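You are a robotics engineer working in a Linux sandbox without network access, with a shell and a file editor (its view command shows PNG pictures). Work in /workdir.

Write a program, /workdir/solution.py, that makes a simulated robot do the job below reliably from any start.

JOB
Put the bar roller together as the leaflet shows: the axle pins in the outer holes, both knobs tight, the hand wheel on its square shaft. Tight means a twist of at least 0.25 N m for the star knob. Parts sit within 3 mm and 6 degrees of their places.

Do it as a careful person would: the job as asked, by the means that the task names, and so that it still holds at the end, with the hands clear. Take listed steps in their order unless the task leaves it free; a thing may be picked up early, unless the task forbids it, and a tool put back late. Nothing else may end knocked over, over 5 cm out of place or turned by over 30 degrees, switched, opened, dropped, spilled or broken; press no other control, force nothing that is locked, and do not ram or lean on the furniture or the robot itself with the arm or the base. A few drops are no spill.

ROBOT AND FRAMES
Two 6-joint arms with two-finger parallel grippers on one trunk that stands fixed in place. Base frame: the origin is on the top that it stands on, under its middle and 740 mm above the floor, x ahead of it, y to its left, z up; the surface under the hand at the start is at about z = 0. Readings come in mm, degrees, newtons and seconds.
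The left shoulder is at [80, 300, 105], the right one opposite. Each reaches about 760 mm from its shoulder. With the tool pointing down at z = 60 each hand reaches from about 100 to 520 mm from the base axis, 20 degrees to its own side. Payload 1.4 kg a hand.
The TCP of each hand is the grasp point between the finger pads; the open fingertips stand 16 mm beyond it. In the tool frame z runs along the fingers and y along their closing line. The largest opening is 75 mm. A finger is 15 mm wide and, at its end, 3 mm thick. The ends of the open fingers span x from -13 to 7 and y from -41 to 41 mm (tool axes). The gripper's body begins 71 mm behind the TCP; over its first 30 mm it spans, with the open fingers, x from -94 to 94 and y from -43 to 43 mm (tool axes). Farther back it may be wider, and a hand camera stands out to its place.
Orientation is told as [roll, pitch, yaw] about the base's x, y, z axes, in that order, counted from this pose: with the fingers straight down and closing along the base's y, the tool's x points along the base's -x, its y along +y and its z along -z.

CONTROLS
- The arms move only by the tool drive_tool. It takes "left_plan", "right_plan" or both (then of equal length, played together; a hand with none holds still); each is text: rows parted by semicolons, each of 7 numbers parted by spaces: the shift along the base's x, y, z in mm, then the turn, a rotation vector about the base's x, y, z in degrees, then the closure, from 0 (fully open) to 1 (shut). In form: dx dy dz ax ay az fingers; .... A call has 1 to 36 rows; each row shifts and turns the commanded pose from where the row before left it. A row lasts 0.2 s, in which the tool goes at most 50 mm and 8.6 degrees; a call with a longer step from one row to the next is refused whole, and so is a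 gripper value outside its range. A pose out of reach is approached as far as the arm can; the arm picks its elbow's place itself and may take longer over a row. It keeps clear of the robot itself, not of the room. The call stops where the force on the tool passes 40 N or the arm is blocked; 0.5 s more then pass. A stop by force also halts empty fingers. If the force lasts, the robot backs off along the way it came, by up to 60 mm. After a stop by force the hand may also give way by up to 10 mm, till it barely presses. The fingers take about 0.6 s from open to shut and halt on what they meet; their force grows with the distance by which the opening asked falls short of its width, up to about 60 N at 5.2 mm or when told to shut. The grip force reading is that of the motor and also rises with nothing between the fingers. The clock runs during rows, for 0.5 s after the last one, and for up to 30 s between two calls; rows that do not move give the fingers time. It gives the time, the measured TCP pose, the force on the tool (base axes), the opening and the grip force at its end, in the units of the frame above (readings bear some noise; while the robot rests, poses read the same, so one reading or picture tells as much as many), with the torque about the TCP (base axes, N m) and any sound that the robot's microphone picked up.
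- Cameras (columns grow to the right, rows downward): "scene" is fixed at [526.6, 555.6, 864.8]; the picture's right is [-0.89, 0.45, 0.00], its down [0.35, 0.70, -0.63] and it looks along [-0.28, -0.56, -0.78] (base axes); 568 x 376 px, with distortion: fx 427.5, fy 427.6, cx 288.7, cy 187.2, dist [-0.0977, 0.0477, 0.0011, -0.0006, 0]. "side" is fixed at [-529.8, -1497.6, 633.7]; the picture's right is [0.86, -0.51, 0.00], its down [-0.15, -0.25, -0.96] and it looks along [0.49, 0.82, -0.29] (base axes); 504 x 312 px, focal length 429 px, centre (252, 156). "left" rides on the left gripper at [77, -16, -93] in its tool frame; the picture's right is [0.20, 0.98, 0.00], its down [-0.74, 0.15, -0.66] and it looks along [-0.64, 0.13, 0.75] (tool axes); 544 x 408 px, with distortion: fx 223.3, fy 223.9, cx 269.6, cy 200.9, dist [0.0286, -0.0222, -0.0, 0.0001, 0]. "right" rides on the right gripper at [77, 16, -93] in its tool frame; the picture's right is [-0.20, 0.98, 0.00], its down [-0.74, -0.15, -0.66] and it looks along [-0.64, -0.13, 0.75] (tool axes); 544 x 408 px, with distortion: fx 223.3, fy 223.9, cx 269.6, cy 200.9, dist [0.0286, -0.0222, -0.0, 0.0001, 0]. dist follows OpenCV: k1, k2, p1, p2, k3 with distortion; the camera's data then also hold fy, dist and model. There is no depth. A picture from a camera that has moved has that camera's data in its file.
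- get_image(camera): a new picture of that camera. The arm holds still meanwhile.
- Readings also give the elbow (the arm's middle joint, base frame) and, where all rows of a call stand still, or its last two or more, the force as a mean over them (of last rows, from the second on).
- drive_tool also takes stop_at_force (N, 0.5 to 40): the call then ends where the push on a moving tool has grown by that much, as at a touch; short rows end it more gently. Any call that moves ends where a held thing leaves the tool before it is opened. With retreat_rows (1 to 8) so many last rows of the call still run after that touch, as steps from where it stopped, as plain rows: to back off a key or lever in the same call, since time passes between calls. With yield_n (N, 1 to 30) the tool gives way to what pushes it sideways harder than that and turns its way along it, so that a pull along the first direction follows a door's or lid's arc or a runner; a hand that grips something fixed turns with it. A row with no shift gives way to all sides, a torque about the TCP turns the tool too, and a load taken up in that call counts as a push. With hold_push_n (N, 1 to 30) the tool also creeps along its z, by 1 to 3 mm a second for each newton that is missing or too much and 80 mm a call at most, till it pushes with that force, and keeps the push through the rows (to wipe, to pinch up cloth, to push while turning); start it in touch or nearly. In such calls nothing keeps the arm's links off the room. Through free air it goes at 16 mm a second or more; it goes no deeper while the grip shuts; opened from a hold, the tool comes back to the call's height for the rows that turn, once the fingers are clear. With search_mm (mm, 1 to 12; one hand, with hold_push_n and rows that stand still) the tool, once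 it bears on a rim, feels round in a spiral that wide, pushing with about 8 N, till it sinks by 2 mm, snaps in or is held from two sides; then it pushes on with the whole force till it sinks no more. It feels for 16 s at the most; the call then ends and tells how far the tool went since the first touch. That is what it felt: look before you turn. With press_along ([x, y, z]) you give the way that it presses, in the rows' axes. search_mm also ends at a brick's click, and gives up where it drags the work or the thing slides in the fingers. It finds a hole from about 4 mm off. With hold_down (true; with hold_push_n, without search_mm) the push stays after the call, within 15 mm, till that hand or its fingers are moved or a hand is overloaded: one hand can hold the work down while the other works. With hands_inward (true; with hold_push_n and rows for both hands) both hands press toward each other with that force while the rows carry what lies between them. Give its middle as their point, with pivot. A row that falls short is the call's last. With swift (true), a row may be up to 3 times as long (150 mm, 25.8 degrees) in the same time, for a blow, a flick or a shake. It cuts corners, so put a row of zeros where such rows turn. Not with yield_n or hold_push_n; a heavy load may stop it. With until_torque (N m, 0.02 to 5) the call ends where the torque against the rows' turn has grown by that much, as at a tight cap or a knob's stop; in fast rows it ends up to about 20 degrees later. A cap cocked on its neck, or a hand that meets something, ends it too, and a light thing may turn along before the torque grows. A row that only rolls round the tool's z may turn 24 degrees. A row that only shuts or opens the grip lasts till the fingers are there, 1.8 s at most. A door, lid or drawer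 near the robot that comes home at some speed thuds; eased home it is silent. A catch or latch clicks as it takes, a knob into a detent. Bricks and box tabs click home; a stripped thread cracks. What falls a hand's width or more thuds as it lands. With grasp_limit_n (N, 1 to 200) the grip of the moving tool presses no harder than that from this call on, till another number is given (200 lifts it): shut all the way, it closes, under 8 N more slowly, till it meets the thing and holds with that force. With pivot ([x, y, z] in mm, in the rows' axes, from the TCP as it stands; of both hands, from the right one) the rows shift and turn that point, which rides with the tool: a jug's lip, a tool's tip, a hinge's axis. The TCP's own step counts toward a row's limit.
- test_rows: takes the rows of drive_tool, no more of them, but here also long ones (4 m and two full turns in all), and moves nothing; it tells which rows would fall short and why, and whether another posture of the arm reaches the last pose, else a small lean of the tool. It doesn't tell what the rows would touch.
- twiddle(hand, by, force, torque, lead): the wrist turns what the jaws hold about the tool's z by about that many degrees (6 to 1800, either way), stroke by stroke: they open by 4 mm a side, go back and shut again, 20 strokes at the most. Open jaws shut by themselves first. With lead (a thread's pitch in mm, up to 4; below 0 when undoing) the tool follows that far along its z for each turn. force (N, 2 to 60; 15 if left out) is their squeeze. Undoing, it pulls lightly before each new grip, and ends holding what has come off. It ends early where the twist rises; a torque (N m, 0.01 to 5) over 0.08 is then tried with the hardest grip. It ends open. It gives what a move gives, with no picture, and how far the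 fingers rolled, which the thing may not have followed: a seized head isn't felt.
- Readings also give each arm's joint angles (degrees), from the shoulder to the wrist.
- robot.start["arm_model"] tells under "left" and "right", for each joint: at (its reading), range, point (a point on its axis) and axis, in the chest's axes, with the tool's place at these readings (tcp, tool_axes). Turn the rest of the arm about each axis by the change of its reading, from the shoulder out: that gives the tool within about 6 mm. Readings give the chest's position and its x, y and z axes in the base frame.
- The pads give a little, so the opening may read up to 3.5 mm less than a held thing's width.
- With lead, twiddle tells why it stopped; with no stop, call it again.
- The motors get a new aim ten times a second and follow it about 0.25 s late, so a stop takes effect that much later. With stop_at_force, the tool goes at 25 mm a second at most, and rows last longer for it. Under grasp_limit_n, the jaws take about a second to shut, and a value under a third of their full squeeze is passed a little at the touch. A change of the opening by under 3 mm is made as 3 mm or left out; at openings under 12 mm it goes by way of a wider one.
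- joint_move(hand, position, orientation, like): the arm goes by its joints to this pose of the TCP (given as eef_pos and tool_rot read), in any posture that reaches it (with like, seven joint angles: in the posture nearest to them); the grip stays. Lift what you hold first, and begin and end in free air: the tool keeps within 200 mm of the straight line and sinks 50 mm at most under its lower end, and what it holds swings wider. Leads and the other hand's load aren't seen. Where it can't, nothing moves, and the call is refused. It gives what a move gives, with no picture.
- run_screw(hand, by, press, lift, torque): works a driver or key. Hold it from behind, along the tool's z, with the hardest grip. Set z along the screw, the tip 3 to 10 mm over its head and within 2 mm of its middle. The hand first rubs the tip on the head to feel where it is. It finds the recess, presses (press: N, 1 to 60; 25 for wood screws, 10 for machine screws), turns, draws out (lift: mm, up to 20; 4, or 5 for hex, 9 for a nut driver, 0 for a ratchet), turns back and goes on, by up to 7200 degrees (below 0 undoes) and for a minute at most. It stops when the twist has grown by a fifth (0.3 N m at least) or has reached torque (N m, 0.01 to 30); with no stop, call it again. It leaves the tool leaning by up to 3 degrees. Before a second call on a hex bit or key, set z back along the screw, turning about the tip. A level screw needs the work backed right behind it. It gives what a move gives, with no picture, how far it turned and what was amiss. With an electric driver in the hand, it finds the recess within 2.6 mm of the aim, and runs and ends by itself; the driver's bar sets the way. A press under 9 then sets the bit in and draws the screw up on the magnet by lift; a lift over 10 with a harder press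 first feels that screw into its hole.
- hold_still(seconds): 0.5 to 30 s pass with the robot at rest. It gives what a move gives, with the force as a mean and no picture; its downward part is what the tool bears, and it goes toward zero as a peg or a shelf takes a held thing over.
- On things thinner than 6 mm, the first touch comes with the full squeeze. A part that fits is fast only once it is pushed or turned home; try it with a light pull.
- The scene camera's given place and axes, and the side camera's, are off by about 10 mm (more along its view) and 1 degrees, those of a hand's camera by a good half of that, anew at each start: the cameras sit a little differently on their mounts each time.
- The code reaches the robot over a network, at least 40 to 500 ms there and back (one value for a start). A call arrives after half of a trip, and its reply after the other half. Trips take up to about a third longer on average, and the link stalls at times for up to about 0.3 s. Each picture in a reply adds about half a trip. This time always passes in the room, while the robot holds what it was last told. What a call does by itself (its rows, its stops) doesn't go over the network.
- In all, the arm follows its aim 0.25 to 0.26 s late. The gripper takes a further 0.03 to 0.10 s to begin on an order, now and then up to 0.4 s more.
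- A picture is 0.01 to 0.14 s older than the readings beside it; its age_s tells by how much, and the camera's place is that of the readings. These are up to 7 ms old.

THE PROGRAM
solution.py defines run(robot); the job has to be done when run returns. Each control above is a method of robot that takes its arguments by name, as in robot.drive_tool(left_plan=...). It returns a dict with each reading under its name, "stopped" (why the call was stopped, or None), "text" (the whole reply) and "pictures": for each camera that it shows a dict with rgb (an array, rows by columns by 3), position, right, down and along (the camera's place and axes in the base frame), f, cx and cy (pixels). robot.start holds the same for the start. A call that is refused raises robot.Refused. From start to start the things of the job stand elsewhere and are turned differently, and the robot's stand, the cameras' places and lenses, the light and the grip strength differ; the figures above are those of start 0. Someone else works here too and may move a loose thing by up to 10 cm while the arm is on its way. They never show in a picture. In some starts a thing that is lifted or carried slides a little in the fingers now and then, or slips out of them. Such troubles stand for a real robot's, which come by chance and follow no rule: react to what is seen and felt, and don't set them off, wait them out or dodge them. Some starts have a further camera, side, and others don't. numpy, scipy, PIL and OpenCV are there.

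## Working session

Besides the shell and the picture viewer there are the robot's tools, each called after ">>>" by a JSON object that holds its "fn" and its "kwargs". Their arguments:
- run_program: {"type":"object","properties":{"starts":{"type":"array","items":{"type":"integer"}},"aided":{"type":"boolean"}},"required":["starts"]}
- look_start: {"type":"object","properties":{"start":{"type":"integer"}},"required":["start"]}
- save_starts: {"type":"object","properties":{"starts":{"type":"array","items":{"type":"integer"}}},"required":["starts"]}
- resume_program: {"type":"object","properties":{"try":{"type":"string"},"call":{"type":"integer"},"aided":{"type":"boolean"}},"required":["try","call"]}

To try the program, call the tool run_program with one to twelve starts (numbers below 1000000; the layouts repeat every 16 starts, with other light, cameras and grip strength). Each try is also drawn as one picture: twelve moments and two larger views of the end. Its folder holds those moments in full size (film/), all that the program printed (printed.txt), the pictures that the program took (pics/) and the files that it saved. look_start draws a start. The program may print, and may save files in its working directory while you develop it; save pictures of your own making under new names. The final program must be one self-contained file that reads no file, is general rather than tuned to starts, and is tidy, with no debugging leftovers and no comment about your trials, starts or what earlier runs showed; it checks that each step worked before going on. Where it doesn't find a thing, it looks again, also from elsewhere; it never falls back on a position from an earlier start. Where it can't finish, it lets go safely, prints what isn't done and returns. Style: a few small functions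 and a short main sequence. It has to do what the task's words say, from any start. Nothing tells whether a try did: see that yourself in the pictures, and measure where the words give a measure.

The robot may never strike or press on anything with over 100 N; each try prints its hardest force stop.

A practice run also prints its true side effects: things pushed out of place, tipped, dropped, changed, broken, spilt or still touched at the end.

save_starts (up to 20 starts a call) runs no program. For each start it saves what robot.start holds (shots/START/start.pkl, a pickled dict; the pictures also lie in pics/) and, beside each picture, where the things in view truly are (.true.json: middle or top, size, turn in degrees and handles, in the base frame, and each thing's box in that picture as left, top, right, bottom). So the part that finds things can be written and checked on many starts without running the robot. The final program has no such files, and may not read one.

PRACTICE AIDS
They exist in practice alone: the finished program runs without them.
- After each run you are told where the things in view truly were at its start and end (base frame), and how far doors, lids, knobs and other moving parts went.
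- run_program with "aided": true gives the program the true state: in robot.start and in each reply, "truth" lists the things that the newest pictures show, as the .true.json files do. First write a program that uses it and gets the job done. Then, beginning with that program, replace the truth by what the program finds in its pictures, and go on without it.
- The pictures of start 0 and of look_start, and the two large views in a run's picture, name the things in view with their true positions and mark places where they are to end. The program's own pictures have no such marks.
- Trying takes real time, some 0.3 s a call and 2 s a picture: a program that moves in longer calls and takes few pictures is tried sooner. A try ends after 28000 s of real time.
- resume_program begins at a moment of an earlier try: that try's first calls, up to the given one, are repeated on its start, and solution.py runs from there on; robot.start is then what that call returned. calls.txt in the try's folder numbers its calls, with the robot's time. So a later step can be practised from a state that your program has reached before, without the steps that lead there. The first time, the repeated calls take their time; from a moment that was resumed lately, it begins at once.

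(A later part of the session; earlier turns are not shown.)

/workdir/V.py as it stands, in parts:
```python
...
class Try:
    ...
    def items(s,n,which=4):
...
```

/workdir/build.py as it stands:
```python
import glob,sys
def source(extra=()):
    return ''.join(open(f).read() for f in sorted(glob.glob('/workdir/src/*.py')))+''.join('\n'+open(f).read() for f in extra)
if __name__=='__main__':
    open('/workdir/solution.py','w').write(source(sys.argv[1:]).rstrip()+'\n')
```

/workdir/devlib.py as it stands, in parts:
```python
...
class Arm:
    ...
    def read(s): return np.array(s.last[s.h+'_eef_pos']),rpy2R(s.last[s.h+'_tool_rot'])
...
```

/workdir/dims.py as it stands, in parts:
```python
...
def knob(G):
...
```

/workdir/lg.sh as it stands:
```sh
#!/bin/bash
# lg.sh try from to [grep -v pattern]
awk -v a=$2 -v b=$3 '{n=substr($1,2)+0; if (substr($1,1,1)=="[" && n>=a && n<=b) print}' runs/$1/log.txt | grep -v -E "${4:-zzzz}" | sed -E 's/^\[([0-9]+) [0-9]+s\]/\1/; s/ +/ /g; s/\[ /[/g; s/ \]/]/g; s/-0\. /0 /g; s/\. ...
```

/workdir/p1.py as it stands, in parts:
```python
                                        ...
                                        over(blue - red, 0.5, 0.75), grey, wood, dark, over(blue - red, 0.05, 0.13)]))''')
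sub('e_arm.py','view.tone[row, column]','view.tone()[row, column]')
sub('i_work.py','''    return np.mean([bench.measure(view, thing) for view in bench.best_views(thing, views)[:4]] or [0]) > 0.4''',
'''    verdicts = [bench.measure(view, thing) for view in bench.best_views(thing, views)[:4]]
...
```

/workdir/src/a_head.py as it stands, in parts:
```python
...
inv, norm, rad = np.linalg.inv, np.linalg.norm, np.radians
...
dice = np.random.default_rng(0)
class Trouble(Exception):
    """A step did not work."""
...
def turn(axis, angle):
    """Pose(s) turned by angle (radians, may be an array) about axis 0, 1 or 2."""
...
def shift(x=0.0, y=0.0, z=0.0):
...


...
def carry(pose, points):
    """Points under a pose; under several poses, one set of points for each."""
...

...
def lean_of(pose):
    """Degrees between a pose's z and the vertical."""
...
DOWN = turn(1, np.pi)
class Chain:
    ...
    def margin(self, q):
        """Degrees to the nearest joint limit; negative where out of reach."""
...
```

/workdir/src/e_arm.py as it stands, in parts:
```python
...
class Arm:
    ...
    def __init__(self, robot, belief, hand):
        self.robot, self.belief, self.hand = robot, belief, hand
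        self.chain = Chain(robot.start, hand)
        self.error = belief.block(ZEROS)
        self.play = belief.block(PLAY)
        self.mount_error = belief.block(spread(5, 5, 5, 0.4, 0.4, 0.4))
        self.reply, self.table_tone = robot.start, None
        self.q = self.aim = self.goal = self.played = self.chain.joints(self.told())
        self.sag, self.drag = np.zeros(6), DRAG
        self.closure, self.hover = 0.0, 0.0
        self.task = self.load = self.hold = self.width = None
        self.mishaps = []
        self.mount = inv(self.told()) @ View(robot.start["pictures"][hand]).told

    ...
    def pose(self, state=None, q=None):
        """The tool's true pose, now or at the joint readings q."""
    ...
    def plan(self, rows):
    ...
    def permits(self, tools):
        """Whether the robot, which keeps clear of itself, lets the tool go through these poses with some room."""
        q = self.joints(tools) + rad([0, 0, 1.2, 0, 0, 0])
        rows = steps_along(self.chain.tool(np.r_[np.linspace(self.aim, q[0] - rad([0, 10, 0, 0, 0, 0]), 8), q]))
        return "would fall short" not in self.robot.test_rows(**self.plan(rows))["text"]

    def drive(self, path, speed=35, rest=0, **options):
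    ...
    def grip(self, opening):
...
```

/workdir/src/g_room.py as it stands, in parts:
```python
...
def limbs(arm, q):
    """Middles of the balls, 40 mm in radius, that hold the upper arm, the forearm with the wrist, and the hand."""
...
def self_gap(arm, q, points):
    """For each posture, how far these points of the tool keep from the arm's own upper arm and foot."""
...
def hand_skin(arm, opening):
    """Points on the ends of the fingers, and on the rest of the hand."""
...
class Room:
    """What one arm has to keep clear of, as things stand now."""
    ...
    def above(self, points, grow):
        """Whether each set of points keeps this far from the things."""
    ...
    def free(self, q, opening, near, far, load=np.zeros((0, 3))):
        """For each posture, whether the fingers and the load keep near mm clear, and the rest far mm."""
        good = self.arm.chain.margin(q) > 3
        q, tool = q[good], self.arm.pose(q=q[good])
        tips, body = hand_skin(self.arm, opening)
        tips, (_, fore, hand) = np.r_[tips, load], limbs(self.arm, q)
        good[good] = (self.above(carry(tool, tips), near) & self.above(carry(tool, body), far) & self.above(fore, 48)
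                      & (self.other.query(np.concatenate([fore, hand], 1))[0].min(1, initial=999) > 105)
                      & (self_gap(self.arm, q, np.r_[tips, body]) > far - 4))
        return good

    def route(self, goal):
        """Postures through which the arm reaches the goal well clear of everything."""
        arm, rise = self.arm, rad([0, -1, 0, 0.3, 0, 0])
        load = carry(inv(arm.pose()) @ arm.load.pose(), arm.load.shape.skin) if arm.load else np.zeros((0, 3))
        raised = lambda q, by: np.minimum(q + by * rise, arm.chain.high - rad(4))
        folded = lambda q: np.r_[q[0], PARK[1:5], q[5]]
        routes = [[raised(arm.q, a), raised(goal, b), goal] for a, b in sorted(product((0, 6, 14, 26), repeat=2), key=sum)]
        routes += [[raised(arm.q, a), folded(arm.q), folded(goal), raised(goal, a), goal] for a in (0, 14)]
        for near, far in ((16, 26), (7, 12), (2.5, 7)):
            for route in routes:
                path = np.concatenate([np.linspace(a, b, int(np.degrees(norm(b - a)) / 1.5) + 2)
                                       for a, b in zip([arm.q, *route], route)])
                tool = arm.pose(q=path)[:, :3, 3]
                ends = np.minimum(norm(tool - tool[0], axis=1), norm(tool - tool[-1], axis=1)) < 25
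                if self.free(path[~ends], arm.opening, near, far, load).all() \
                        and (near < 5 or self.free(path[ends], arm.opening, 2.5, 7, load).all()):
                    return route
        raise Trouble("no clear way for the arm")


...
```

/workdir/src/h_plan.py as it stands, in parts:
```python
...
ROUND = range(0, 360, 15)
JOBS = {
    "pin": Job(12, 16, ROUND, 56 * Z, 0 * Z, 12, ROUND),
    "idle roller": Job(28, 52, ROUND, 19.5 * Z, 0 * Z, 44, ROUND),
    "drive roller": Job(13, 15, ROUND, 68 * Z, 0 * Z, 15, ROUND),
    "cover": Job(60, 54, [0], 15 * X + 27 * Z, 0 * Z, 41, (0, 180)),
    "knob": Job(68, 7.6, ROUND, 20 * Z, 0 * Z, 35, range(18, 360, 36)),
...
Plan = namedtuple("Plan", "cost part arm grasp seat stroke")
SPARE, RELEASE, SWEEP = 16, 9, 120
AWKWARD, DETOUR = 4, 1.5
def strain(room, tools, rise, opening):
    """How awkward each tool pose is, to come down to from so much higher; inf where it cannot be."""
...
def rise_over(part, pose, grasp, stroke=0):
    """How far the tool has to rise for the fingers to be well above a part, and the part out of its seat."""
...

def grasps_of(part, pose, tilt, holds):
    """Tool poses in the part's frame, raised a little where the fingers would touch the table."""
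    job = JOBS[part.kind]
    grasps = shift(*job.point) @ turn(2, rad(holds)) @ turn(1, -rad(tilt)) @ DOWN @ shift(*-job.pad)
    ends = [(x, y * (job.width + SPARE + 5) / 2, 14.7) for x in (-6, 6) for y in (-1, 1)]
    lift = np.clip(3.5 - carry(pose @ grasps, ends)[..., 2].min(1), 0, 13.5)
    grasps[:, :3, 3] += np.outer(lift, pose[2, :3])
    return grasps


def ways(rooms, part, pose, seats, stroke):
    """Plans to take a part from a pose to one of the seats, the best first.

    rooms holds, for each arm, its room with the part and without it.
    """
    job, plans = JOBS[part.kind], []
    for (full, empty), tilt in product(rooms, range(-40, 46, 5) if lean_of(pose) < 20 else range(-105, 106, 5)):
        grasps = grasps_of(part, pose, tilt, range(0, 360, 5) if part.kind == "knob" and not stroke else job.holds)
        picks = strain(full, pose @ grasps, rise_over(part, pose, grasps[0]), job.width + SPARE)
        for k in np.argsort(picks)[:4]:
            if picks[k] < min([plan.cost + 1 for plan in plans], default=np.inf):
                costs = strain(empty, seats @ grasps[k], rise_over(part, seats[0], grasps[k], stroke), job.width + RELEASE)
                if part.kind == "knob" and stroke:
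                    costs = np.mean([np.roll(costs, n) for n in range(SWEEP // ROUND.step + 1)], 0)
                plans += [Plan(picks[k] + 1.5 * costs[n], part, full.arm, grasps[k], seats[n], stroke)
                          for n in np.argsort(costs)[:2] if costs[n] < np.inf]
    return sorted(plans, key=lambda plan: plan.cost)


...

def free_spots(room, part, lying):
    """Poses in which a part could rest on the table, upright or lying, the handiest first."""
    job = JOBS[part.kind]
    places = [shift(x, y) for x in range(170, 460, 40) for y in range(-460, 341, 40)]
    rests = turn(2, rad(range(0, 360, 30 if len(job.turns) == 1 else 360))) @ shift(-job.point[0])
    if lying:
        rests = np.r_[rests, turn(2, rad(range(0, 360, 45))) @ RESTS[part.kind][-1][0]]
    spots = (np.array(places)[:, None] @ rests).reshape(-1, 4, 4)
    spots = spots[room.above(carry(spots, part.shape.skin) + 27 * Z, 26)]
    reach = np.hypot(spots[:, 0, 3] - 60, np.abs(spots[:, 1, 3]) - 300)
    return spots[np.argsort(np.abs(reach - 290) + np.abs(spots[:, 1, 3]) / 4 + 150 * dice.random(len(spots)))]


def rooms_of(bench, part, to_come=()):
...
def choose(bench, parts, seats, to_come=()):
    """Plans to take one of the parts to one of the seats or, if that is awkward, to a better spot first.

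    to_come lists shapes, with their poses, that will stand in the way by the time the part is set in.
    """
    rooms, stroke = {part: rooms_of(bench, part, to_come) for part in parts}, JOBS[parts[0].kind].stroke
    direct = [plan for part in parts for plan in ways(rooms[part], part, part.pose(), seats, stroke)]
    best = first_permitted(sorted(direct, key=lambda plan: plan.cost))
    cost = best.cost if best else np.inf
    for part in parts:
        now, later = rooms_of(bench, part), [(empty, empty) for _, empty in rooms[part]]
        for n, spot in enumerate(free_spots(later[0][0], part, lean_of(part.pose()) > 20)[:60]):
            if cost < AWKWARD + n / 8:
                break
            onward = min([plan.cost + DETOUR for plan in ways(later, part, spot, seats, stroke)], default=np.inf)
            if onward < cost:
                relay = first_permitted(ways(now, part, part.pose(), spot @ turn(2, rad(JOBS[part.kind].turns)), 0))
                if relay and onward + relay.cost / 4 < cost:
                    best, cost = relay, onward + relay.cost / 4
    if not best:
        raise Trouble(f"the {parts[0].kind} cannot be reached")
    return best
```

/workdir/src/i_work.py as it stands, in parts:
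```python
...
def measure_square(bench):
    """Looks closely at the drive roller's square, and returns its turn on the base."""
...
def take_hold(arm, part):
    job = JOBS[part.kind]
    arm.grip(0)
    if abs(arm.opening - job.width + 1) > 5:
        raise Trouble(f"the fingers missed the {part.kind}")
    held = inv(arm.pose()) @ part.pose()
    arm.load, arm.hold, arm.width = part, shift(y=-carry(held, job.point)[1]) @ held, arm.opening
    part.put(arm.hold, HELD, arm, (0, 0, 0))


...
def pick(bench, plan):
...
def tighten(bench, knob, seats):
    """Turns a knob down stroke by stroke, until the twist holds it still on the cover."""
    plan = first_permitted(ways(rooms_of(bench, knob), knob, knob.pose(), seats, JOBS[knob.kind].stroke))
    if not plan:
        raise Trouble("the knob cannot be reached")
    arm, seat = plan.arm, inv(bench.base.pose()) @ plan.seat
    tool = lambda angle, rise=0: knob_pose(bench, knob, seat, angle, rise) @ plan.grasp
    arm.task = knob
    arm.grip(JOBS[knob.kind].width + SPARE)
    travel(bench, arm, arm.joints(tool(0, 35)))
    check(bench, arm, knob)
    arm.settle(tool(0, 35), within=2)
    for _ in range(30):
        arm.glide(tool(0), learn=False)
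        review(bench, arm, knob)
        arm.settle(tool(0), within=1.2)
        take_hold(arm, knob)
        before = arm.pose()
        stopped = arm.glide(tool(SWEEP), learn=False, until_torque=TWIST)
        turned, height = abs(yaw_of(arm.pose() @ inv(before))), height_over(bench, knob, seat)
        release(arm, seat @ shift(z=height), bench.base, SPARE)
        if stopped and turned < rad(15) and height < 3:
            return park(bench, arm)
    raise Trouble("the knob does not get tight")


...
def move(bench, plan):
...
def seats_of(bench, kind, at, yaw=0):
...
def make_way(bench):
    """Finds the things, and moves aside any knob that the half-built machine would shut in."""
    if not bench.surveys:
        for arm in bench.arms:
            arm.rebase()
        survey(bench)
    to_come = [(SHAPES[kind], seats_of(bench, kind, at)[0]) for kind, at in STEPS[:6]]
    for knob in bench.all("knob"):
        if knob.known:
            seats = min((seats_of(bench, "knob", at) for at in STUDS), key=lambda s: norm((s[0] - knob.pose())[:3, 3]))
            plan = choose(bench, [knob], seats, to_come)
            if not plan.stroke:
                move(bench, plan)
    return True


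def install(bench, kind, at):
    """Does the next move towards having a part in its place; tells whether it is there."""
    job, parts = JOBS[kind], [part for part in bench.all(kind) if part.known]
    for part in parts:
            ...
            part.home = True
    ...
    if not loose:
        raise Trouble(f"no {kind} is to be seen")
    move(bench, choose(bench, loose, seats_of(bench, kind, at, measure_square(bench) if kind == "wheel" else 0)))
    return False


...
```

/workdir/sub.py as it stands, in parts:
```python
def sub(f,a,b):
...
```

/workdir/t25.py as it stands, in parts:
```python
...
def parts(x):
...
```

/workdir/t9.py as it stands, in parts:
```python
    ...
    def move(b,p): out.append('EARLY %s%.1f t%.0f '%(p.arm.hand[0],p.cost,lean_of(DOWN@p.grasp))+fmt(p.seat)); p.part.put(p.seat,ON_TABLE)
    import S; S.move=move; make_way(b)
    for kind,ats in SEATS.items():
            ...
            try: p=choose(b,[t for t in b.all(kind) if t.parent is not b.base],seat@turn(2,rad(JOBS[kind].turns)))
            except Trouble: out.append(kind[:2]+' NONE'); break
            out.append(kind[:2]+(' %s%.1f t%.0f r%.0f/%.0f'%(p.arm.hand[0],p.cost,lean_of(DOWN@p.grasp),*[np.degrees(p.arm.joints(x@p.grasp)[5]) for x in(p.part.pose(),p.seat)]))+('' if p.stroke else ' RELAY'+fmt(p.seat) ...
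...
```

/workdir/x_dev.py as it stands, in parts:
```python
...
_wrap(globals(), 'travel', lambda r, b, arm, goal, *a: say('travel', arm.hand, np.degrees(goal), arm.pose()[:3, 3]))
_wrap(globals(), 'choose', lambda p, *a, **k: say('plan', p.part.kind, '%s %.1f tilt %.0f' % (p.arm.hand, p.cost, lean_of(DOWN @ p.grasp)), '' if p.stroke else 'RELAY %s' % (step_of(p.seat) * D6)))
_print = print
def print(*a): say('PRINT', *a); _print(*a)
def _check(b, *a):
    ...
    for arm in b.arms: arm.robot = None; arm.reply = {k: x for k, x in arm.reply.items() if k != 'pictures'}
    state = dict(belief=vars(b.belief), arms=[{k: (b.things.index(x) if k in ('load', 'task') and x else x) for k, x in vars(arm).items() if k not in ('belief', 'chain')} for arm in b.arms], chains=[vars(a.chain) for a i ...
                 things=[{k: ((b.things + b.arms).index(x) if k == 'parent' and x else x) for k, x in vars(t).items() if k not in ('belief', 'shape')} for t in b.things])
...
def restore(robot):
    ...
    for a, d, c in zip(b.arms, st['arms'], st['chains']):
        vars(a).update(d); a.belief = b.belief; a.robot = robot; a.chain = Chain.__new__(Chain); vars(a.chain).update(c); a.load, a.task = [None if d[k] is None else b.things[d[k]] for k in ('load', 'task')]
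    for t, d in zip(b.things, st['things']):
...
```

```bash
cd /workdir; cat t7.py | head -30; cat > t35.py <<'E'
import sys,pickle,base64,zlib,numpy as np
from build import source
def load(run,n):
    g={'__name__':'S'}; exec(source(['x_dev.py']),g)
    g['CK']=(n,base64.b64encode(zlib.compress(open(f'runs/{run}/ck{n}.pkl','rb').read())))
    return g,g['restore'](None)
if __name__=='__main__':
  g,b=load(sys.argv[1],int(sys.argv[2])); globals().update({k:v for k,v in g.items() if k[0]!='_'})
  arm=b.arms[1]; room=Room(b,arm); goal=arm.goal; print(np.degrees(arm.q),np.degrees(goal),arm.pose()[:3,3],arm.pose(q=goal)[:3,3])
  ld=carry(inv(arm.pose())@arm.load.pose(),arm.load.shape.skin); rise=rad([0,-1,0,0.3,0,0])
  for a in (0,6,14):
    route=[arm.q+a*rise,goal+a*rise,goal]
    path=np.concatenate([np.linspace(a,b,int(np.degrees(norm(b-a))/1.5)+2) for a,b in zip([arm.q,*route],route)])
    tool=arm.pose(q=path); tips,body=hand_skin(arm,arm.opening); _,fore,hand=limbs(arm,path); f=lambda x:''.join('.X'[int(not v)] for v in x)
    print(a); print('m',f(arm.chain.margin(path)>3)); print('t',f(room.above(carry(tool,np.r_[tips,ld]),2.5))); print('b',f(room.above(carry(tool,body),7))); print('f',f(room.above(fore,48)))
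    print('o',f(room.other.query(np.concatenate([fore,hand],1))[0].min(1)>105)); print('s',self_gap(arm,path,np.r_[tips,body]).round().astype(int))
E
python3 t35.py 023_start9 58;  python3 t35.py 023_start10 64
```

```text
from S import *
import time,sys,os
class R: pass
NAMES={'wheel':'hand wheel','cover':'cover plate','block':'axle block','knob':'star knob','pin':'axle pin'}
def setup(n):
    s,L=survey(n); r=R(); r.start=s; b=Bench(r)
    for a in b.arms:
        V=[a.view(l['pic']) for l in L if l['h']==a.hand]; a.learn_camera(V); b.views=getattr(b,'views',[])+V
    return b
def fmt(p): return '(%.0f,%.0f,%.0f°%s)'%(p[0,3],p[1,3],np.degrees(yaw_of(p)),' L' if lean_of(p)>45 else '')
def err(t,n):
    c={'cover':(27,0,0),'leaflet':(96,0,0),'drive roller':(0,0,50.5)}.get(t.kind,(0,0,0)); p=carry(t.pose(),c)
    T=[x for x in truths(n) if x['name']==NAMES.get(t.kind,t.kind)]
    if not T: return None
    x=min(T,key=lambda x:norm(p[:2]-x['centre'][:2])); dy=np.degrees(yaw_of(t.pose()))-x['yaw']-(90 if t.kind in('cover','leaflet') else 0)
    return np.r_[p[:2]-x['centre'][:2],wrap(dy,{'knob':72,'wheel':90,'drive roller':90,'idle roller':1e-6}.get(t.kind,360))]
if __name__=='__main__':
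    for n in map(int,sys.argv[1:]):
        t0=time.time(); b=setup(n); out=[]
        for t in b.things[:int(os.environ.get('N',10))]:
            ok=b.find(t,b.views,spread(20,20,.3,.1,.1,5) if t is b.base else ON_TABLE); r=sorted(b.ranking,key=lambda r:-r[0]-r[1]); e=err(t,n)
            far=[x for x in r if norm((x[2]-r[0][2])[:2,3])>35][:1]
            out.append(f"{t.kind[:2]}{'' if ok else '!!'} {r[0][0]:.2f}/{r[0][1]:.2f}"+(f"[{far[0][0]:.1f}/{far[0][1]:.1f}]" if far else '')+('' if e is None else '(%.0f,%.0f,%.0f)'%tuple(e)))
        print(n,' '.join(out).replace('0.','.'),'%.0fs'%(time.time()-t0),flush=True)
[-41.2 -28.4 141.6  64.2  87.2  32.9] [ 58.   53.8  42.3  81.8  87.4 108.1] [ 154.2 -356.3   54.2] [290.3 139.8  54.6]
0
m ..............................................................................................................................
t ..........................................................................................XXXXXXXXX...........................
b ..............................................................................................................................
f ..............................................................................................................................
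o ..............................................................................................................................
s [ 24  24  24  27  29  32  35  38  41  44  47  50  53  56  59  62  66  69  72  75  79  82  85  88  91  95  98 101 104 108 112 115 119 123 127 131 135 138 142 146 150 153 157 160 162 164 167 169 171
 173 175 177 179 181 182 184 186 188 190 191 193 194 196 198 199 200 202 203 205 206 207 208 209 210 211 213 213 214 215 216 217 218 218 219 220 220 221 221 221 221 222 222 222 222 221 221 221 221
 221 220 220 220 219 219 219 218 218 217 217 216 216 215 215 214 213 213 212 211 211 210 209 208 207 206 206 206]
6
m ......................................................................................................................................
t ......................................................................................................................................
b ......................................................................................................................................
f ......................................................................................................................................
o ............................................................................................................................XXXXXXXXX.
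s [ 24  23  22  21  20  19  19  22  24  27  30  33  36  39  42  45  48  51  54  57  61  64  67  70  74  77  80  83  86  89  93  96  99 103 107 111 115 119 122 125 129 133 136 140 144 148 152 155 157
 160 162 164 166 168 170 172 174 176 178 179 181 183 185 186 188 190 191 193 194 196 197 198 200 201 202 203 204 205 207 208 209 209 210 211 212 213 213 214 215 215 216 216 216 217 217 217 217 217
 217 216 216 216 216 216 215 215 215 214 214 213 213 213 212 211 211 210 210 209 209 208 207 206 206 205 204 203 203 202 202 203 204 205 206 206]
14
m ..............................................................................................................................XXXXXXXXXX........
t ................................................................................................................................................
b ................................................................................................................................................
f ................................................................................................................................................
o ..............................................................................................................................XXXXXXXXXXXXXXXXX.
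s [ 24  23  22  21  19  18  17  16  15  13  12  12  15  17  20  23  26  29  32  35  38  41  44  47  51  54  57  60  64  67  70  73  77  80  83  86  90  94  97 101 104 107 111 114 118 121 125 128 133
 137 140 144 147 150 152 155 157 159 162 164 166 168 169 171 173 175 177 178 180 181 183 185 186 188 189 190 192 193 194 195 197 198 199 200 201 202 203 204 205 205 206 207 208 208 209 209 210 210
 210 210 211 211 210 210 210 210 210 210 209 209 209 208 208 208 207 207 206 206 205 205 204 203 203 202 202 201 200 199 199 198 197 196 195 195 196 197 199 200 201 202 203 204 205 206]
[ -0.3 -29.7 109.5  80.6  89.9  -0.5] [ 0.6 25.9 74.1 81.2 89.3  0.4] [ 200.5 -303.   188.7] [ 379.2 -300.6  121.6]Traceback (most recent call last):
  File "/workdir/t35.py", line 10, in <module>
    ld=carry(inv(arm.pose())@arm.load.pose(),arm.load.shape.skin); rise=rad([0,-1,0,0.3,0,0])
                             ^^^^^^^^^^^^^
AttributeError: 'NoneType' object has no attribute 'pose'
```

```bash
cd /workdir; sed -i 's/arm=b.arms\[1\]; room/arm=[a for a in b.arms if a.load][0]; room/' t35.py; python3 t35.py 023_start10 64 | grep -v "^ " | cut -c1-170; ./lg.sh 023_start10 40 64 "glide|grip" | head
```

```text
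[ 76.5  12.4 106.2  67.1  96.8 112.6] [ 66.1   8.8 110.6  52.   87.2  -1.1] [108.7 -15.   53.7] [170.5  20.   54. ]
0
m ...................................................................................
t ...................................................................................
b .....................XXXXXXXXXXXXXXXXXXXXXXXXX.....................................
f ...................................................................................
o ...................................................................................
s [151 151 151 152 153 154 156 157 158 160 161 162 163 164 165 165 166 167 167 167 167 167 167 167 167 166 166 165 165 164 163 163 162 161 161 160 160 159 159 159 158 158
6
m ...........................................................................................
t ...........................................................................................
b ....................XXXXXXXXXXXXXXXXXXXXXXXXXXXX...........................................
f ...........................................................................................
o ...........................................................................................
s [151 152 153 154 155 156 156 157 158 160 161 162 163 164 165 166 167 168 169 169 170 170 171 171 171 171 171 170 170 170 169 169 168 167 167 166 165 165 164 163 163 162
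14
m .....................................................................................................
t .....................................................................................................
b ...............XXXXXXXXXXXXXXXXXXXXXXXXXXXXXXXXXXX...................................................
f .....................................................................................................
o .....................................................................................................
s [151 152 153 155 156 157 159 160 162 164 165 165 166 167 168 169 170 171 172 173 173 174 175 175 176 176 177 177 177 177 177 177 177 176 176 175 175 174 173 173 172 171
40 find base True [308.4 -84.6 0 0 0.1 -1.8]
40 find leaflet True [503 15.5 0.1 0 0 -1.5]
40 find wheel True [457.5 -339.5 -0.1 0 0.2 74.5]
40 find cover True [211.3 -334.9 0 0.1 0.1 85.2]
40 find block True [227.2 174 0 0.1 0 -83.4]
40 find drive roller True [366.2 133.2 0 0 0.1 1.2]
40 find knob True [109.2 -16.6 0 0 0 -1.]
40 find knob True [442 -200.6 0 0 0 46.4]
40 find idle roller True [220.7 -79.5 0 0 0 -0.]
40 find idle roller True [457.3 12.5 0 0 0.1 -0.]
```

```bash
cd /workdir; cat > p2.py <<'E'
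from sub import sub
sub('g_room.py','''.min(1, initial=999) > 105)''','''.min(1, initial=999) > 98 + far)''')
sub('g_room.py','''        routes = [[raised(arm.q, a), raised(goal, b), goal] for a, b in sorted(product((0, 6, 14, 26), repeat=2), key=sum)]
        routes += [[raised(arm.q, a), folded(arm.q), folded(goal), raised(goal, a), goal] for a in (0, 14)]
''','''        lifts = sorted(product((0, 6, 14, 26), repeat=2), key=sum)
        routes = [[raised(arm.q, a), raised(goal, b), goal] for a, b in lifts]
        routes += [[raised(arm.q, a), folded(arm.q), folded(goal), raised(goal, a), goal] for a in (0, 14)]
        for a, b in lifts[:10] * 6:
            between = arm.q + dice.random(6) * (goal - arm.q) + rad([10, 6, 12, 6, 0, 0]) * dice.normal(size=6)
            routes.append([raised(arm.q, a), raised(between, 15), raised(goal, b), goal])
''')
sub('h_plan.py','''def grasps_of(part, pose, tilt, holds):
    """Tool poses in the part's frame, raised a little where the fingers would touch the table."""
    job = JOBS[part.kind]
    grasps = shift(*job.point) @ turn(2, rad(holds)) @ turn(1, -rad(tilt)) @ DOWN @ shift(*-job.pad)
''','''def grasps_of(part, pose, holds, tilt, cant):
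    """Tool poses in the part's frame, raised a little where the fingers would touch the table."""
    job = JOBS[part.kind]
    grasps = shift(*job.point) @ turn(2, rad(holds)) @ turn(1, -rad(tilt)) @ DOWN @ turn(0, rad(cant)) @ shift(*-job.pad)
''')
s=open('src/h_plan.py').read()
a=s.index('def ways('); b=s.index('def free_spots')
s=s[:a]+'''def picks(rooms, part, pose, any_way=False):
    """Ways to take hold of a part at a pose, the best first: the cost, the room without the part, the grasp.

    rooms holds, for each arm, its room with the part and without it. A knob that is only to be
    moved may be taken any way: at any turn, and with the fingers canted.
    """
    job, found = JOBS[part.kind], []
    holds, cants = (range(0, 360, 5), (0, -8, 8)) if any_way else (job.holds, [0])
    tilts = range(-40, 46, 5) if lean_of(pose) < 20 else range(-105, 106, 5)
    for (full, empty), tilt, cant in product(rooms, tilts, cants):
        grasps = grasps_of(part, pose, holds, tilt, cant)
        costs = strain(full, pose @ grasps, rise_over(part, pose, grasps[0]), job.width + SPARE) + abs(cant) / 10
        found += [(costs[k], empty, grasps[k]) for k in np.argsort(costs)[:4] if costs[k] < np.inf]
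    return sorted(found, key=lambda pick: pick[0])


def ways(part, holds, seats, stroke):
    """Plans to take a part by one of these picks to one of the seats, the best first."""
    plans = []
    for cost, room, grasp in holds:
        if cost > min([plan.cost + 1 for plan in plans], default=np.inf):
            break
        costs = strain(room, seats @ grasp, rise_over(part, seats[0], grasp, stroke), JOBS[part.kind].width + RELEASE)
        if part.kind == "knob" and stroke:
            costs = np.mean([np.roll(costs, n) for n in range(SWEEP // ROUND.step + 1)], 0)
        plans += [Plan(cost + 1.5 * costs[n], part, room.arm, grasp, seats[n], stroke)
                  for n in np.argsort(costs)[:2] if costs[n] < np.inf]
    return sorted(plans, key=lambda plan: plan.cost)


def permitted(plan):
    """Whether the robot would carry out a plan."""
    part, pose, grasp = plan.part, plan.part.pose(), plan.grasp
    sweep = turn(2, -rad(range(0, SWEEP + 1 if part.kind == "knob" and plan.stroke else 1, 30)))
    taking = np.array([shift(z=rise_over(part, pose, grasp)) @ pose, pose])
    setting = np.r_[[shift(z=rise_over(part, plan.seat, grasp, plan.stroke)) @ plan.seat], plan.seat @ sweep]
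    plan.arm.grip(JOBS[part.kind].width + SPARE)
    return plan.arm.permits(taking @ grasp) and plan.arm.permits(setting @ grasp)


def first_permitted(plans):
    return next(filter(permitted, plans), None)


'''+s[b:]
a=s.index('    rooms, stroke = {part')
s=s[:a]+'''    rooms, stroke = {part: rooms_of(bench, part, to_come) for part in parts}, JOBS[parts[0].kind].stroke
    direct = [plan for part in parts for plan in ways(part, picks(rooms[part], part, part.pose()), seats, stroke)]
    best = first_permitted(sorted(direct, key=lambda plan: plan.cost))
    cost = best.cost if best else np.inf
    for part in parts if cost > AWKWARD else ():
        now = picks(rooms_of(bench, part), part, part.pose(), part.kind == "knob")
        later = [(empty, empty) for _, empty in rooms[part]]
        for n, spot in enumerate(free_spots(later[0][0], part, lean_of(part.pose()) > 20)[:60] if now else ()):
            if cost < AWKWARD + n / 8:
                break
            onward = [plan.cost + DETOUR for plan in ways(part, picks(later, part, spot), seats, stroke)]
            if onward and onward[0] < cost:
                relay = first_permitted(ways(part, now, spot @ turn(2, rad(JOBS[part.kind].turns)), 0))
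                if relay and onward[0] + relay.cost / 4 < cost:
                    best, cost = relay, onward[0] + relay.cost / 4
    return best
'''
open('src/h_plan.py','w').write(s)
sub('e_arm.py','''        return "would fall short" not in self.robot.test_rows(**self.plan(rows))["text"]
''','''        plan = self.plan(rows)
        if str(plan) not in self.answers:
            self.answers[str(plan)] = self.robot.test_rows(**plan)["text"]
        return "would fall short" not in self.answers[str(plan)]
''')
sub('e_arm.py','''        self.mishaps = []
''','''        self.mishaps, self.answers = [], {}
''')
sub('i_work.py','''first_permitted(ways(rooms_of(bench, knob), knob, knob.pose(), seats, JOBS[knob.kind].stroke))''',
'''first_permitted(ways(knob, picks(rooms_of(bench, knob), knob, knob.pose()), seats, JOBS[knob.kind].stroke))''')
sub('i_work.py','''            if not plan.stroke:
                move(bench, plan)''','''            if plan and not plan.stroke:
                move(bench, plan)''')
sub('i_work.py','''    move(bench, choose(bench, loose, seats_of(bench, kind, at, measure_square(bench) if kind == "wheel" else 0)))
''','''    plan = choose(bench, loose, seats_of(bench, kind, at, measure_square(bench) if kind == "wheel" else 0))
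    if not plan:
        raise Trouble(f"the {kind} cannot be reached")
    move(bench, plan)
''')
sub('i_work.py','''    held = inv(arm.pose()) @ part.pose()
    arm.load, arm.hold, arm.width = part, shift(y=-carry(held, job.point)[1]) @ held, arm.opening
''','''    held = inv(arm.pose()) @ part.pose()
    held = turn(0, np.arctan(held[1, 2] / held[2, 2]) if part.kind == "knob" else 0) @ held
    arm.load, arm.hold, arm.width = part, shift(y=-carry(held, job.point)[1]) @ held, arm.opening
''')
E
python3 p2.py; sed -i "s/_wrap(globals(), 'choose', lambda p, \*a, \*\*k: say/_wrap(globals(), 'choose', lambda p, *a, **k: p and say/; s/vars(a).update(d); a.belief/a.answers = {}; vars(a).update(d); a.belief/; s/if k not in ('belief', 'chain')/if k not in ('belief', 'chain', 'answers')/" x_dev.py; cat S.py; sed -i 's/            try: p=choose(\(.*\))$/            p=choose(\1)/; s/            except Trouble: out.append/            if not p: out.append/; s/import S; S.move=move;/import S; S.move=move; b.surveys=1;/' t9.py; python3 t9.py 8 9 10 6 12 14 15
```

```text
import glob as _g, pickle
for _f in sorted(_g.glob('/workdir/src/*.py')): exec(compile(open(_f).read(),_f,'exec'))
from mont import mont
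np.set_printoptions(precision=2,suppress=True,linewidth=170)
def show(view,items,scale=3,pad=25,crop=True,gam=1):
    im=cv2.resize(view.rgb[:,:,::-1],None,fx=scale,fy=scale,interpolation=cv2.INTER_CUBIC); allq=[]
    if gam!=1: im=(255*(im/255.)**gam).astype(np.uint8)
    for k,it in enumerate(items):
        shape,pose=it[:2]; bl=it[2] if len(it)>2 else ()
        m=view.edge_marks(shape,pose,bl,3)
        if m is None: continue
        allq.append(m[1])
        for u in m[1]: cv2.circle(im,tuple(np.int32(np.rint((u+.5)*scale-.5))),1 if scale>2 else 0,[(0,255,0),(255,0,255),(0,255,255),(255,255,0)][k%4],-1)
    if crop and allq:
        q=np.vstack(allq); lo=np.clip(q.min(0)*scale-pad,0,None).astype(int); hi=(q.max(0)*scale+pad).astype(int); im=im[lo[1]:hi[1],lo[0]:hi[0]]
    return im
def readpose(rd,h):
    T=shift(*rd[h+'_eef_pos']); T[:3,:3]=Rotation.from_euler('xyz',rd[h+'_tool_rot'],degrees=True).as_matrix()@DOWN[:3,:3]; return T
def survey(n): return pickle.load(open(f'/workdir/runs/00{7 if n<8 else 8}_start{n}/log.pkl','rb'))
def truths(n):
    import json
    T={}
    for f in _g.glob(f'/workdir/shots/{n%16}/pics/*.true.json'):
        for t in json.load(open(f))['things']: T[(t['name'],tuple(t['centre']))]=t
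    return [t for k,t in sorted(T.items())]
def show(view,items,scale=3,pad=25,crop=True,gam=1):
    im=cv2.resize(view.rgb[:,:,::-1],None,fx=scale,fy=scale,interpolation=cv2.INTER_CUBIC); allq=[]
    if gam!=1: im=(255*(im/255.)**gam).astype(np.uint8)
    for k,it in enumerate(items):
        m=view.samples(it[0],it[1],it[2] if len(it)>2 else ())[1]
        if not len(m): continue
        allq.append(m)
        for u in m: cv2.circle(im,tuple(np.int32(np.rint((u+.5)*scale-.5))),1 if scale>2 else 0,[(0,255,0),(255,0,255),(0,255,255),(255,255,0)][k%4],-1)
    if crop and allq:
        q=np.vstack(allq); lo=np.clip(q.min(0)*scale-pad,0,None).astype(int); hi=(q.max(0)*scale+pad).astype(int); im=im[lo[1]:hi[1],lo[0]:hi[0]]
    return im
D6=np.array([1,1,1,57.3,57.3,57.3])
8 EARLY r4.5 t8 (210,-60,120°) | pi r1.6 t15 r3/5 | pi r2.6 t25 r-10/-85 | id r2.0 t10 r40/4 | id l1.3 t10 r82/5 RELAY(170,60,0°)3s | id r1.5 t10 r-2/-4 | dr l1.6 t105 r23/-78 RELAY(231,161,-135° L)18s | dr l5.4 t60 r-49/-61 RELAY(170,20,-120°)2s | dr r1.5 t10 r-4/5 | co r1.9 t5 r46/101 RELAY(183,92,150°)1s | co r1.7 t10 r-73/22 | kn r0.7 t10 r-8/-78 | kn r1.7 t10 r-49/-21 | wh r0.7 t10 r-16/-24 41s
9 pi r0.8 t10 r0/6 | pi r0.9 t10 r19/-3 | id r1.7 t10 r7/6 | id r1.6 t10 r3/-3 | dr r1.6 t10 r7/6 | co r0.9 t15 r-21/-84 RELAY(338,-407,-120°)9s | co r1.6 t10 r93/23 | kn r0.8 t10 r23/-88 | kn r3.5 t5 r39/-6 | wh r2.2 t25 r-44/71 23s
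10 EARLY l0.9 t10 (170,-20,60°) | pi l1.1 t10 r9/5 | pi l2.3 t20 r-81/-0 | id r1.6 t10 r-1/4 | id r2.9 t20 r-27/3 | dr l2.9 t20 r3/5 | co r1.9 t15 r-93/39 | kn l1.3 t15 r5/51 | kn r1.8 t10 r21/-29 | wh r0.9 t10 r-34/-8 18s
6 pi l1.0 t10 r14/-0 | pi l1.7 t15 r-88/-4 | id l1.7 t10 r-0/14 | id r1.9 t10 r47/8 | dr r2.1 t15 r3/-4 | co r1.9 t15 r-41/44 | kn l2.8 t25 r49/44 | kn r1.5 t10 r16/-35 | wh r1.8 t20 r42/-4 15s
12 pi l0.9 t10 r3/4 | pi l2.2 t20 r86/-1 | id r1.7 t10 r4/4 | id l3.1 t20 r63/-1 | dr r1.6 t10 r-6/7 | co r0.9 t10 r-3/96 RELAY(183,-28,150°)1s | co r2.2 t20 r-84/41 | kn r1.6 t15 r-48/-59 | kn r1.9 t10 r42/-28 | wh r1.2 t15 r-27/-7 15s
14 pi l0.9 t10 r-1/6 | pi l2.5 t20 r82/0 | id r1.8 t10 r-12/3 | id r2.9 t20 r6/1 | dr r1.7 t10 r21/5 | co r1.0 t15 r-33/73 RELAY(185,60,180°)1s | co r2.0 t15 r-108/38 | kn r2.0 t15 r25/-73 | kn r2.9 t10 r53/-31 | wh r1.2 t15 r24/-10 14s
15 pi r0.9 t10 r1/6 | pi r2.5 t25 r-62/-84 | id r1.7 t10 r-3/6 | id l1.1 t10 r4/-16 RELAY(170,-60,45°)3s | id r1.4 t10 r5/-3 | dr r1.8 t10 r27/6 | co r1.3 t10 r43/23 | kn r1.1 t10 r19/-76 | kn r1.3 t10 r49/-18 | wh r2.7 t30 r31/73 18s
```

```bash
cd /workdir; python3 build.py x_dev.py; python3 -c "import solution"
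```

```text
(no output)
```

>>> {"fn": "run_program", "kwargs": {"starts": [20,22,24,28,30,31], "aided": true}}

```text
start 20: the program ran to its end; ended at 1441 s after 975 calls; force stops 0; side effects: none; picture: runs/027_start20/film.png
truly, at the start (base frame, mm): axle pin middle [191.0, 157.0, 39.0], turned -96.0 degrees; idle roller middle [411.0, 219.0, 15.0], turned 44.0 degrees; axle pin middle [186.0, 112.0, 39.0], turned -96.0 degrees; idle roller middle [200.0, -41.0, 15.0], turned 176.0 degrees; drive roller middle [356.0, 4.0, 51.0], turned -15.0 degrees; cover plate middle [266.0, -465.0, 15.0], turned 94.0 degrees; hand wheel middle [506.0, -495.0, 14.0], turned -146.0 degrees; star knob middle [374.0, -210.0, 11.0], turned -90.0 degrees; star knob middle [139.0, -174.0, 11.0], turned -78.0 degrees; leaflet middle [527.0, -94.0, 133.0], turned -87.0 degrees; axle block middle [184.0, 92.0, 11.0], turned -96.0 degrees
truly, at the end (base frame, mm): axle pin middle [266.0, -246.0, 46.0], turned 89.0 degrees; idle roller middle [266.0, -246.0, 43.0], turned -30.0 degrees; axle pin middle [266.0, -114.0, 46.0], turned -120.0 degrees; idle roller middle [266.0, -114.0, 43.0], turned 149.0 degrees; drive roller middle [318.0, -180.0, 64.0], turned -32.0 degrees; cover plate middle [293.0, -180.0, 75.0], turned -89.0 degrees; hand wheel middle [318.0, -180.0, 108.0], turned -35.0 degrees; star knob middle [322.0, -256.0, 79.0], turned 52.0 degrees; star knob middle [322.0, -104.0, 79.0], turned 150.0 degrees; axle block middle [184.0, 91.0, 11.0], turned -96.0 degrees; leaflet middle [527.0, -94.0, 133.0], turned -87.0 degrees
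the wheel slipped out of the fingers
The bar roller is put together.
calls 975 sim 1441 s cpu 207 s

start 22: the program ran to its end; ended at 1145 s after 799 calls; force stops 0; side effects: none; picture: runs/027_start22/film.png
truly, at the start (base frame, mm): axle pin middle [219.0, 244.0, 39.0], turned -92.0 degrees; idle roller middle [334.0, 254.0, 15.0], turned 140.0 degrees; axle pin middle [217.0, 199.0, 39.0], turned -92.0 degrees; idle roller middle [243.0, 26.0, 15.0], turned 177.0 degrees; drive roller middle [104.0, 23.0, 51.0], turned 124.0 degrees; cover plate middle [267.0, -340.0, 15.0], turned -61.0 degrees; hand wheel middle [582.0, -230.0, 14.0], turned 11.0 degrees; star knob middle [124.0, -133.0, 11.0], turned 177.0 degrees; star knob middle [252.0, -64.0, 11.0], turned -140.0 degrees; axle block middle [217.0, 179.0, 11.0], turned -92.0 degrees; leaflet middle [607.0, 113.0, 133.0], turned -89.0 degrees
truly, at the end (base frame, mm): axle pin middle [316.0, -146.0, 46.0], turned 151.0 degrees; idle roller middle [316.0, -14.0, 43.0], turned 54.0 degrees; axle pin middle [316.0, -14.0, 46.0], turned -77.0 degrees; idle roller middle [316.0, -147.0, 43.0], turned -125.0 degrees; drive roller middle [368.0, -80.0, 64.0], turned 68.0 degrees; cover plate middle [343.0, -81.0, 75.0], turned -90.0 degrees; hand wheel middle [368.0, -80.0, 108.0], turned -23.0 degrees; star knob middle [372.0, -4.0, 79.0], turned -12.0 degrees; star knob middle [372.0, -156.0, 79.0], turned 111.0 degrees; axle block middle [217.0, 179.0, 11.0], turned -92.0 degrees; leaflet middle [607.0, 113.0, 133.0], turned -89.0 degrees
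The bar roller is put together.
calls 799 sim 1145 s cpu 177 s

start 24: the program ran to its end; ended at 1672 s after 1054 calls; force stops 0; side effects: none; picture: runs/027_start24/film.png
truly, at the start (base frame, mm): axle pin middle [317.0, 167.0, 39.0], turned -108.0 degrees; idle roller middle [452.0, 195.0, 15.0], turned 129.0 degrees; axle pin middle [304.0, 124.0, 39.0], turned -108.0 degrees; idle roller middle [73.0, -119.0, 15.0], turned 87.0 degrees; drive roller middle [382.0, 21.0, 22.0], turned 74.0 degrees; cover plate middle [219.0, -442.0, 15.0], turned -6.0 degrees; hand wheel middle [498.0, -422.0, 14.0], turned -44.0 degrees; star knob middle [144.0, -330.0, 11.0], turned 1.0 degrees; star knob middle [231.0, -220.0, 11.0], turned -12.0 degrees; axle block middle [298.0, 105.0, 11.0], turned -108.0 degrees; leaflet middle [556.0, -69.0, 133.0], turned -88.0 degrees
truly, at the end (base frame, mm): axle pin middle [316.0, -246.0, 46.0], turned -89.0 degrees; idle roller middle [316.0, -246.0, 43.0], turned 173.0 degrees; axle pin middle [316.0, -114.0, 46.0], turned -135.0 degrees; idle roller middle [316.0, -115.0, 43.0], turned 73.0 degrees; drive roller middle [368.0, -180.0, 64.0], turned -176.0 degrees; cover plate middle [343.0, -180.0, 75.0], turned -90.0 degrees; hand wheel middle [368.0, -180.0, 108.0], turned 3.0 degrees; star knob middle [372.0, -104.0, 79.0], turned -83.0 degrees; star knob middle [372.0, -256.0, 79.0], turned 17.0 degrees; axle block middle [297.0, 104.0, 11.0], turned -108.0 degrees; leaflet middle [556.0, -69.0, 133.0], turned -88.0 degrees
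the idle roller is not where it should be
The bar roller is put together.
calls 1054 sim 1672 s cpu 228 s

start 28: the program ran to its end; ended at 1245 s after 875 calls; force stops 0; side effects: none; picture: runs/027_start28/film.png
truly, at the start (base frame, mm): axle pin middle [276.0, 272.0, 39.0], turned -90.0 degrees; idle roller middle [176.0, 175.0, 15.0], turned 118.0 degrees; axle pin middle [276.0, 227.0, 39.0], turned -90.0 degrees; idle roller middle [215.0, 21.0, 15.0], turned -75.0 degrees; drive roller middle [222.0, -72.0, 51.0], turned 151.0 degrees; cover plate middle [338.0, -325.0, 15.0], turned 88.0 degrees; hand wheel middle [564.0, -305.0, 14.0], turned 162.0 degrees; star knob middle [179.0, -247.0, 11.0], turned -5.0 degrees; star knob middle [438.0, -313.0, 11.0], turned -43.0 degrees; axle block middle [277.0, 207.0, 11.0], turned -90.0 degrees; leaflet middle [579.0, 52.0, 133.0], turned -98.0 degrees
truly, at the end (base frame, mm): axle pin middle [316.0, -146.0, 46.0], turned 120.0 degrees; idle roller middle [316.0, -14.0, 43.0], turned 12.0 degrees; axle pin middle [316.0, -14.0, 46.0], turned -119.0 degrees; idle roller middle [316.0, -146.0, 43.0], turned -167.0 degrees; drive roller middle [368.0, -81.0, 64.0], turned 101.0 degrees; cover plate middle [343.0, -80.0, 75.0], turned -90.0 degrees; hand wheel middle [368.0, -80.0, 108.0], turned -171.0 degrees; star knob middle [372.0, -156.0, 79.0], turned 176.0 degrees; star knob middle [372.0, -4.0, 79.0], turned -153.0 degrees; axle block middle [276.0, 207.0, 11.0], turned -89.0 degrees; leaflet middle [561.0, 105.0, 133.0], turned -104.0 degrees
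the idle roller slipped out of the fingers
The bar roller is put together.
calls 875 sim 1245 s cpu 189 s

start 30: the program ran to its end; ended at 1428 s after 879 calls; force stops 0; side effects: none; picture: runs/027_start30/film.png
truly, at the start (base frame, mm): axle pin middle [285.0, 266.0, 39.0], turned -80.0 degrees; idle roller middle [402.0, 92.0, 15.0], turned -2.0 degrees; axle pin middle [292.0, 222.0, 39.0], turned -80.0 degrees; idle roller middle [109.0, 92.0, 15.0], turned -174.0 degrees; drive roller middle [157.0, -137.0, 51.0], turned 141.0 degrees; cover plate middle [311.0, -363.0, 15.0], turned 111.0 degrees; hand wheel middle [556.0, -301.0, 14.0], turned -70.0 degrees; star knob middle [148.0, -211.0, 11.0], turned -175.0 degrees; star knob middle [459.0, -153.0, 11.0], turned 13.0 degrees; axle block middle [296.0, 202.0, 11.0], turned -80.0 degrees; leaflet middle [600.0, 40.0, 133.0], turned -88.0 degrees
truly, at the end (base frame, mm): axle pin middle [316.0, -146.0, 46.0], turned 151.0 degrees; idle roller middle [316.0, -146.0, 43.0], turned -92.0 degrees; axle pin middle [316.0, -14.0, 46.0], turned -120.0 degrees; idle roller middle [315.0, -15.0, 43.0], turned 156.0 degrees; drive roller middle [368.0, -80.0, 64.0], turned 149.0 degrees; cover plate middle [342.0, -81.0, 75.0], turned -90.0 degrees; hand wheel middle [368.0, -80.0, 108.0], turned -26.0 degrees; star knob middle [372.0, -156.0, 79.0], turned 9.0 degrees; star knob middle [372.0, -4.0, 79.0], turned -128.0 degrees; axle block middle [296.0, 202.0, 11.0], turned -80.0 degrees
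The bar roller is put together.
calls 879 sim 1428 s cpu 206 s

start 31: the program ran to its end; ended at 360 s after 272 calls; force stops 0; side effects: none; picture: runs/027_start31/film.png
truly, at the start (base frame, mm): axle pin middle [215.0, 136.0, 39.0], turned -124.0 degrees; idle roller middle [454.0, 205.0, 15.0], turned 126.0 degrees; axle pin middle [190.0, 98.0, 39.0], turned -124.0 degrees; idle roller middle [345.0, 15.0, 15.0], turned -144.0 degrees; drive roller middle [168.0, -177.0, 51.0], turned 124.0 degrees; cover plate middle [217.0, -495.0, 15.0], turned 175.0 degrees; hand wheel middle [616.0, -442.0, 14.0], turned -1.0 degrees; star knob middle [224.0, -346.0, 11.0], turned 18.0 degrees; star knob middle [471.0, -292.0, 11.0], turned -32.0 degrees; axle block middle [179.0, 82.0, 11.0], turned -124.0 degrees; leaflet middle [611.0, -39.0, 133.0], turned -89.0 degrees
truly, at the end (base frame, mm): axle pin middle [316.0, -246.0, 46.0], turned -165.0 degrees; idle roller middle [440.0, 121.0, 15.0], turned 98.0 degrees; axle pin middle [316.0, -114.0, 46.0], turned -165.0 degrees; idle roller middle [316.0, -114.0, 43.0], turned -159.0 degrees; drive roller middle [168.0, -177.0, 51.0], turned 124.0 degrees; cover plate middle [217.0, -495.0, 15.0], turned 175.0 degrees; hand wheel middle [616.0, -442.0, 14.0], turned -1.0 degrees; star knob middle [224.0, -346.0, 11.0], turned 18.0 degrees; star knob middle [471.0, -292.0, 11.0], turned -32.0 degrees; leaflet middle [611.0, -39.0, 133.0], turned -89.0 degrees; axle block middle [178.0, 81.0, 11.0], turned -124.0 degrees
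the idle roller is not where it should be
the idle roller is not where it should be
a pose is out of reach
a pose is out of reach
a pose is out of reach
a pose is out of reach
a pose is out of reach
a pose is out of reach
a pose is out of reach
a pose is out of reach
a pose is out of reach
a pose is out of reach
Giving up, as it keeps going wrong. Not done: idle roller, drive roller, cover, knob, knob, knob, wheel
calls 272 sim 360 s cpu 102 s
```

```bash
cd /workdir; ./lg.sh 027_start31 195 272 "grip" | cut -c1-150 | head -90
```

```text
195 travel left [0 -30 110 80 90 0.] [218.9 302.5 195.]
197 travel right [0 -30 110 80 90 0.] [221.3 -295.9 194.5]
236 find idle roller True [448.7 135.9 0 0 0 0.]
238 plan idle roller right 3.9 tilt 30 
239 travel right [48.7 66.9 18.3 64.6 93.4 1.] [449.4 136.1 64.7]
240 idle roller ok 0.48/3.0/187 [447.2 136.3 0 0 0 0.] TRUE 451 132 z0 t0 y103
241 idle roller ?? 0.40/0.6/187 [447.2 136.3 0 0 0 0.] TRUE 451 132 z0 t0 y103
242 glide [0 0.4 0.8] [-0.1 0.2 0.1] F [6.5, 6.8, 1.2] L
243 idle roller ?? 0.37/2.7/199 [447.2 136.3 0 0 0 0.] TRUE 451 132 z0 t0 y103
245 idle roller NO 0.35/4.9/165 H[10.4 -0.1 17.2 12 28.5 44.] B[132.4 312.5 0.7 0 -0.1 -0.1] TRUE 451 131 z0 t0 y103
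245 idle roller NO 0.35/4.9/165 H[10.4 -0.1 17.2 12 28.5 44.] B[132.4 312.5 0.7 0 -0.1 -0.1] TRUE 451 131 z0 t0 y103
246 glide [-4.5 -5.5 -14.7] [0.2 2.3 -0.] F [-1.4, -1.1, -2.5] L
247 idle roller NO 0.40/4.7/164 H[10.4 -0.1 17.2 12 28.5 44.] B[127.3 306.4 24 -1.8 1.4 -0.2] TRUE 446 126 z21 t2 y103
247 idle roller NO 0.40/4.7/163 H[10.4 -0.1 17.2 12 28.5 44.] B[127.3 306.4 24 -1.8 1.4 -0.2] TRUE 446 126 z21 t2 y103
248 idle roller NO 0.39/4.6/163 H[10.4 -0.1 17.2 12 28.5 44.] B[127.3 306.4 24 -1.8 1.4 -0.2] TRUE 446 126 z21 t2 y103
248 idle roller NO 0.39/4.6/163 H[10.4 -0.1 17.2 12 28.5 44.] B[127.3 306.4 24 -1.8 1.4 -0.2] TRUE 446 126 z21 t2 y103
248 PRINT the idle roller is not where it should be
248 STEP TROUBLE
249 travel left [0 -30 110 80 90 0.] [216.3 303.8 192.5]
250 PRINT a pose is out of reach
250 STEP TROUBLE
251 travel left [0 -30 110 80 90 0.] [216.2 303.7 192.5]
252 PRINT a pose is out of reach
252 STEP TROUBLE
253 travel left [0 -30 110 80 90 0.] [216.1 303.8 192.4]
254 PRINT a pose is out of reach
254 STEP TROUBLE
255 travel left [0 -30 110 80 90 0.] [216.1 303.8 192.4]
256 PRINT a pose is out of reach
256 STEP TROUBLE
257 travel left [0 -30 110 80 90 0.] [216 303.8 192.3]
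258 PRINT a pose is out of reach
258 STEP TROUBLE
259 travel left [0 -30 110 80 90 0.] [216 303.8 192.3]
260 PRINT a pose is out of reach
260 STEP TROUBLE
261 travel left [0 -30 110 80 90 0.] [216 303.8 192.2]
262 PRINT a pose is out of reach
262 STEP TROUBLE
263 travel left [0 -30 110 80 90 0.] [215.9 303.8 192.2]
264 PRINT a pose is out of reach
264 STEP TROUBLE
265 travel left [0 -30 110 80 90 0.] [215.9 303.8 192.2]
266 PRINT a pose is out of reach
266 STEP TROUBLE
267 travel left [0 -30 110 80 90 0.] [215.9 303.8 192.1]
268 PRINT a pose is out of reach
268 PRINT Giving up, as it keeps going wrong Not done: idle roller, drive roller, cover, knob, knob, knob, wheel
268 STEP TROUBLE
269 travel left [0 -30 110 80 90 0.] [215.9 303.8 192.1]
271 !! drive_tool ["stopped in row 2 (right hand): the force on the tool changed by as much as was asked; the commanded pose now lies on the row's lin
272 STEP END
272 PRINT calls 272 sim 360 s cpu 102 s
```

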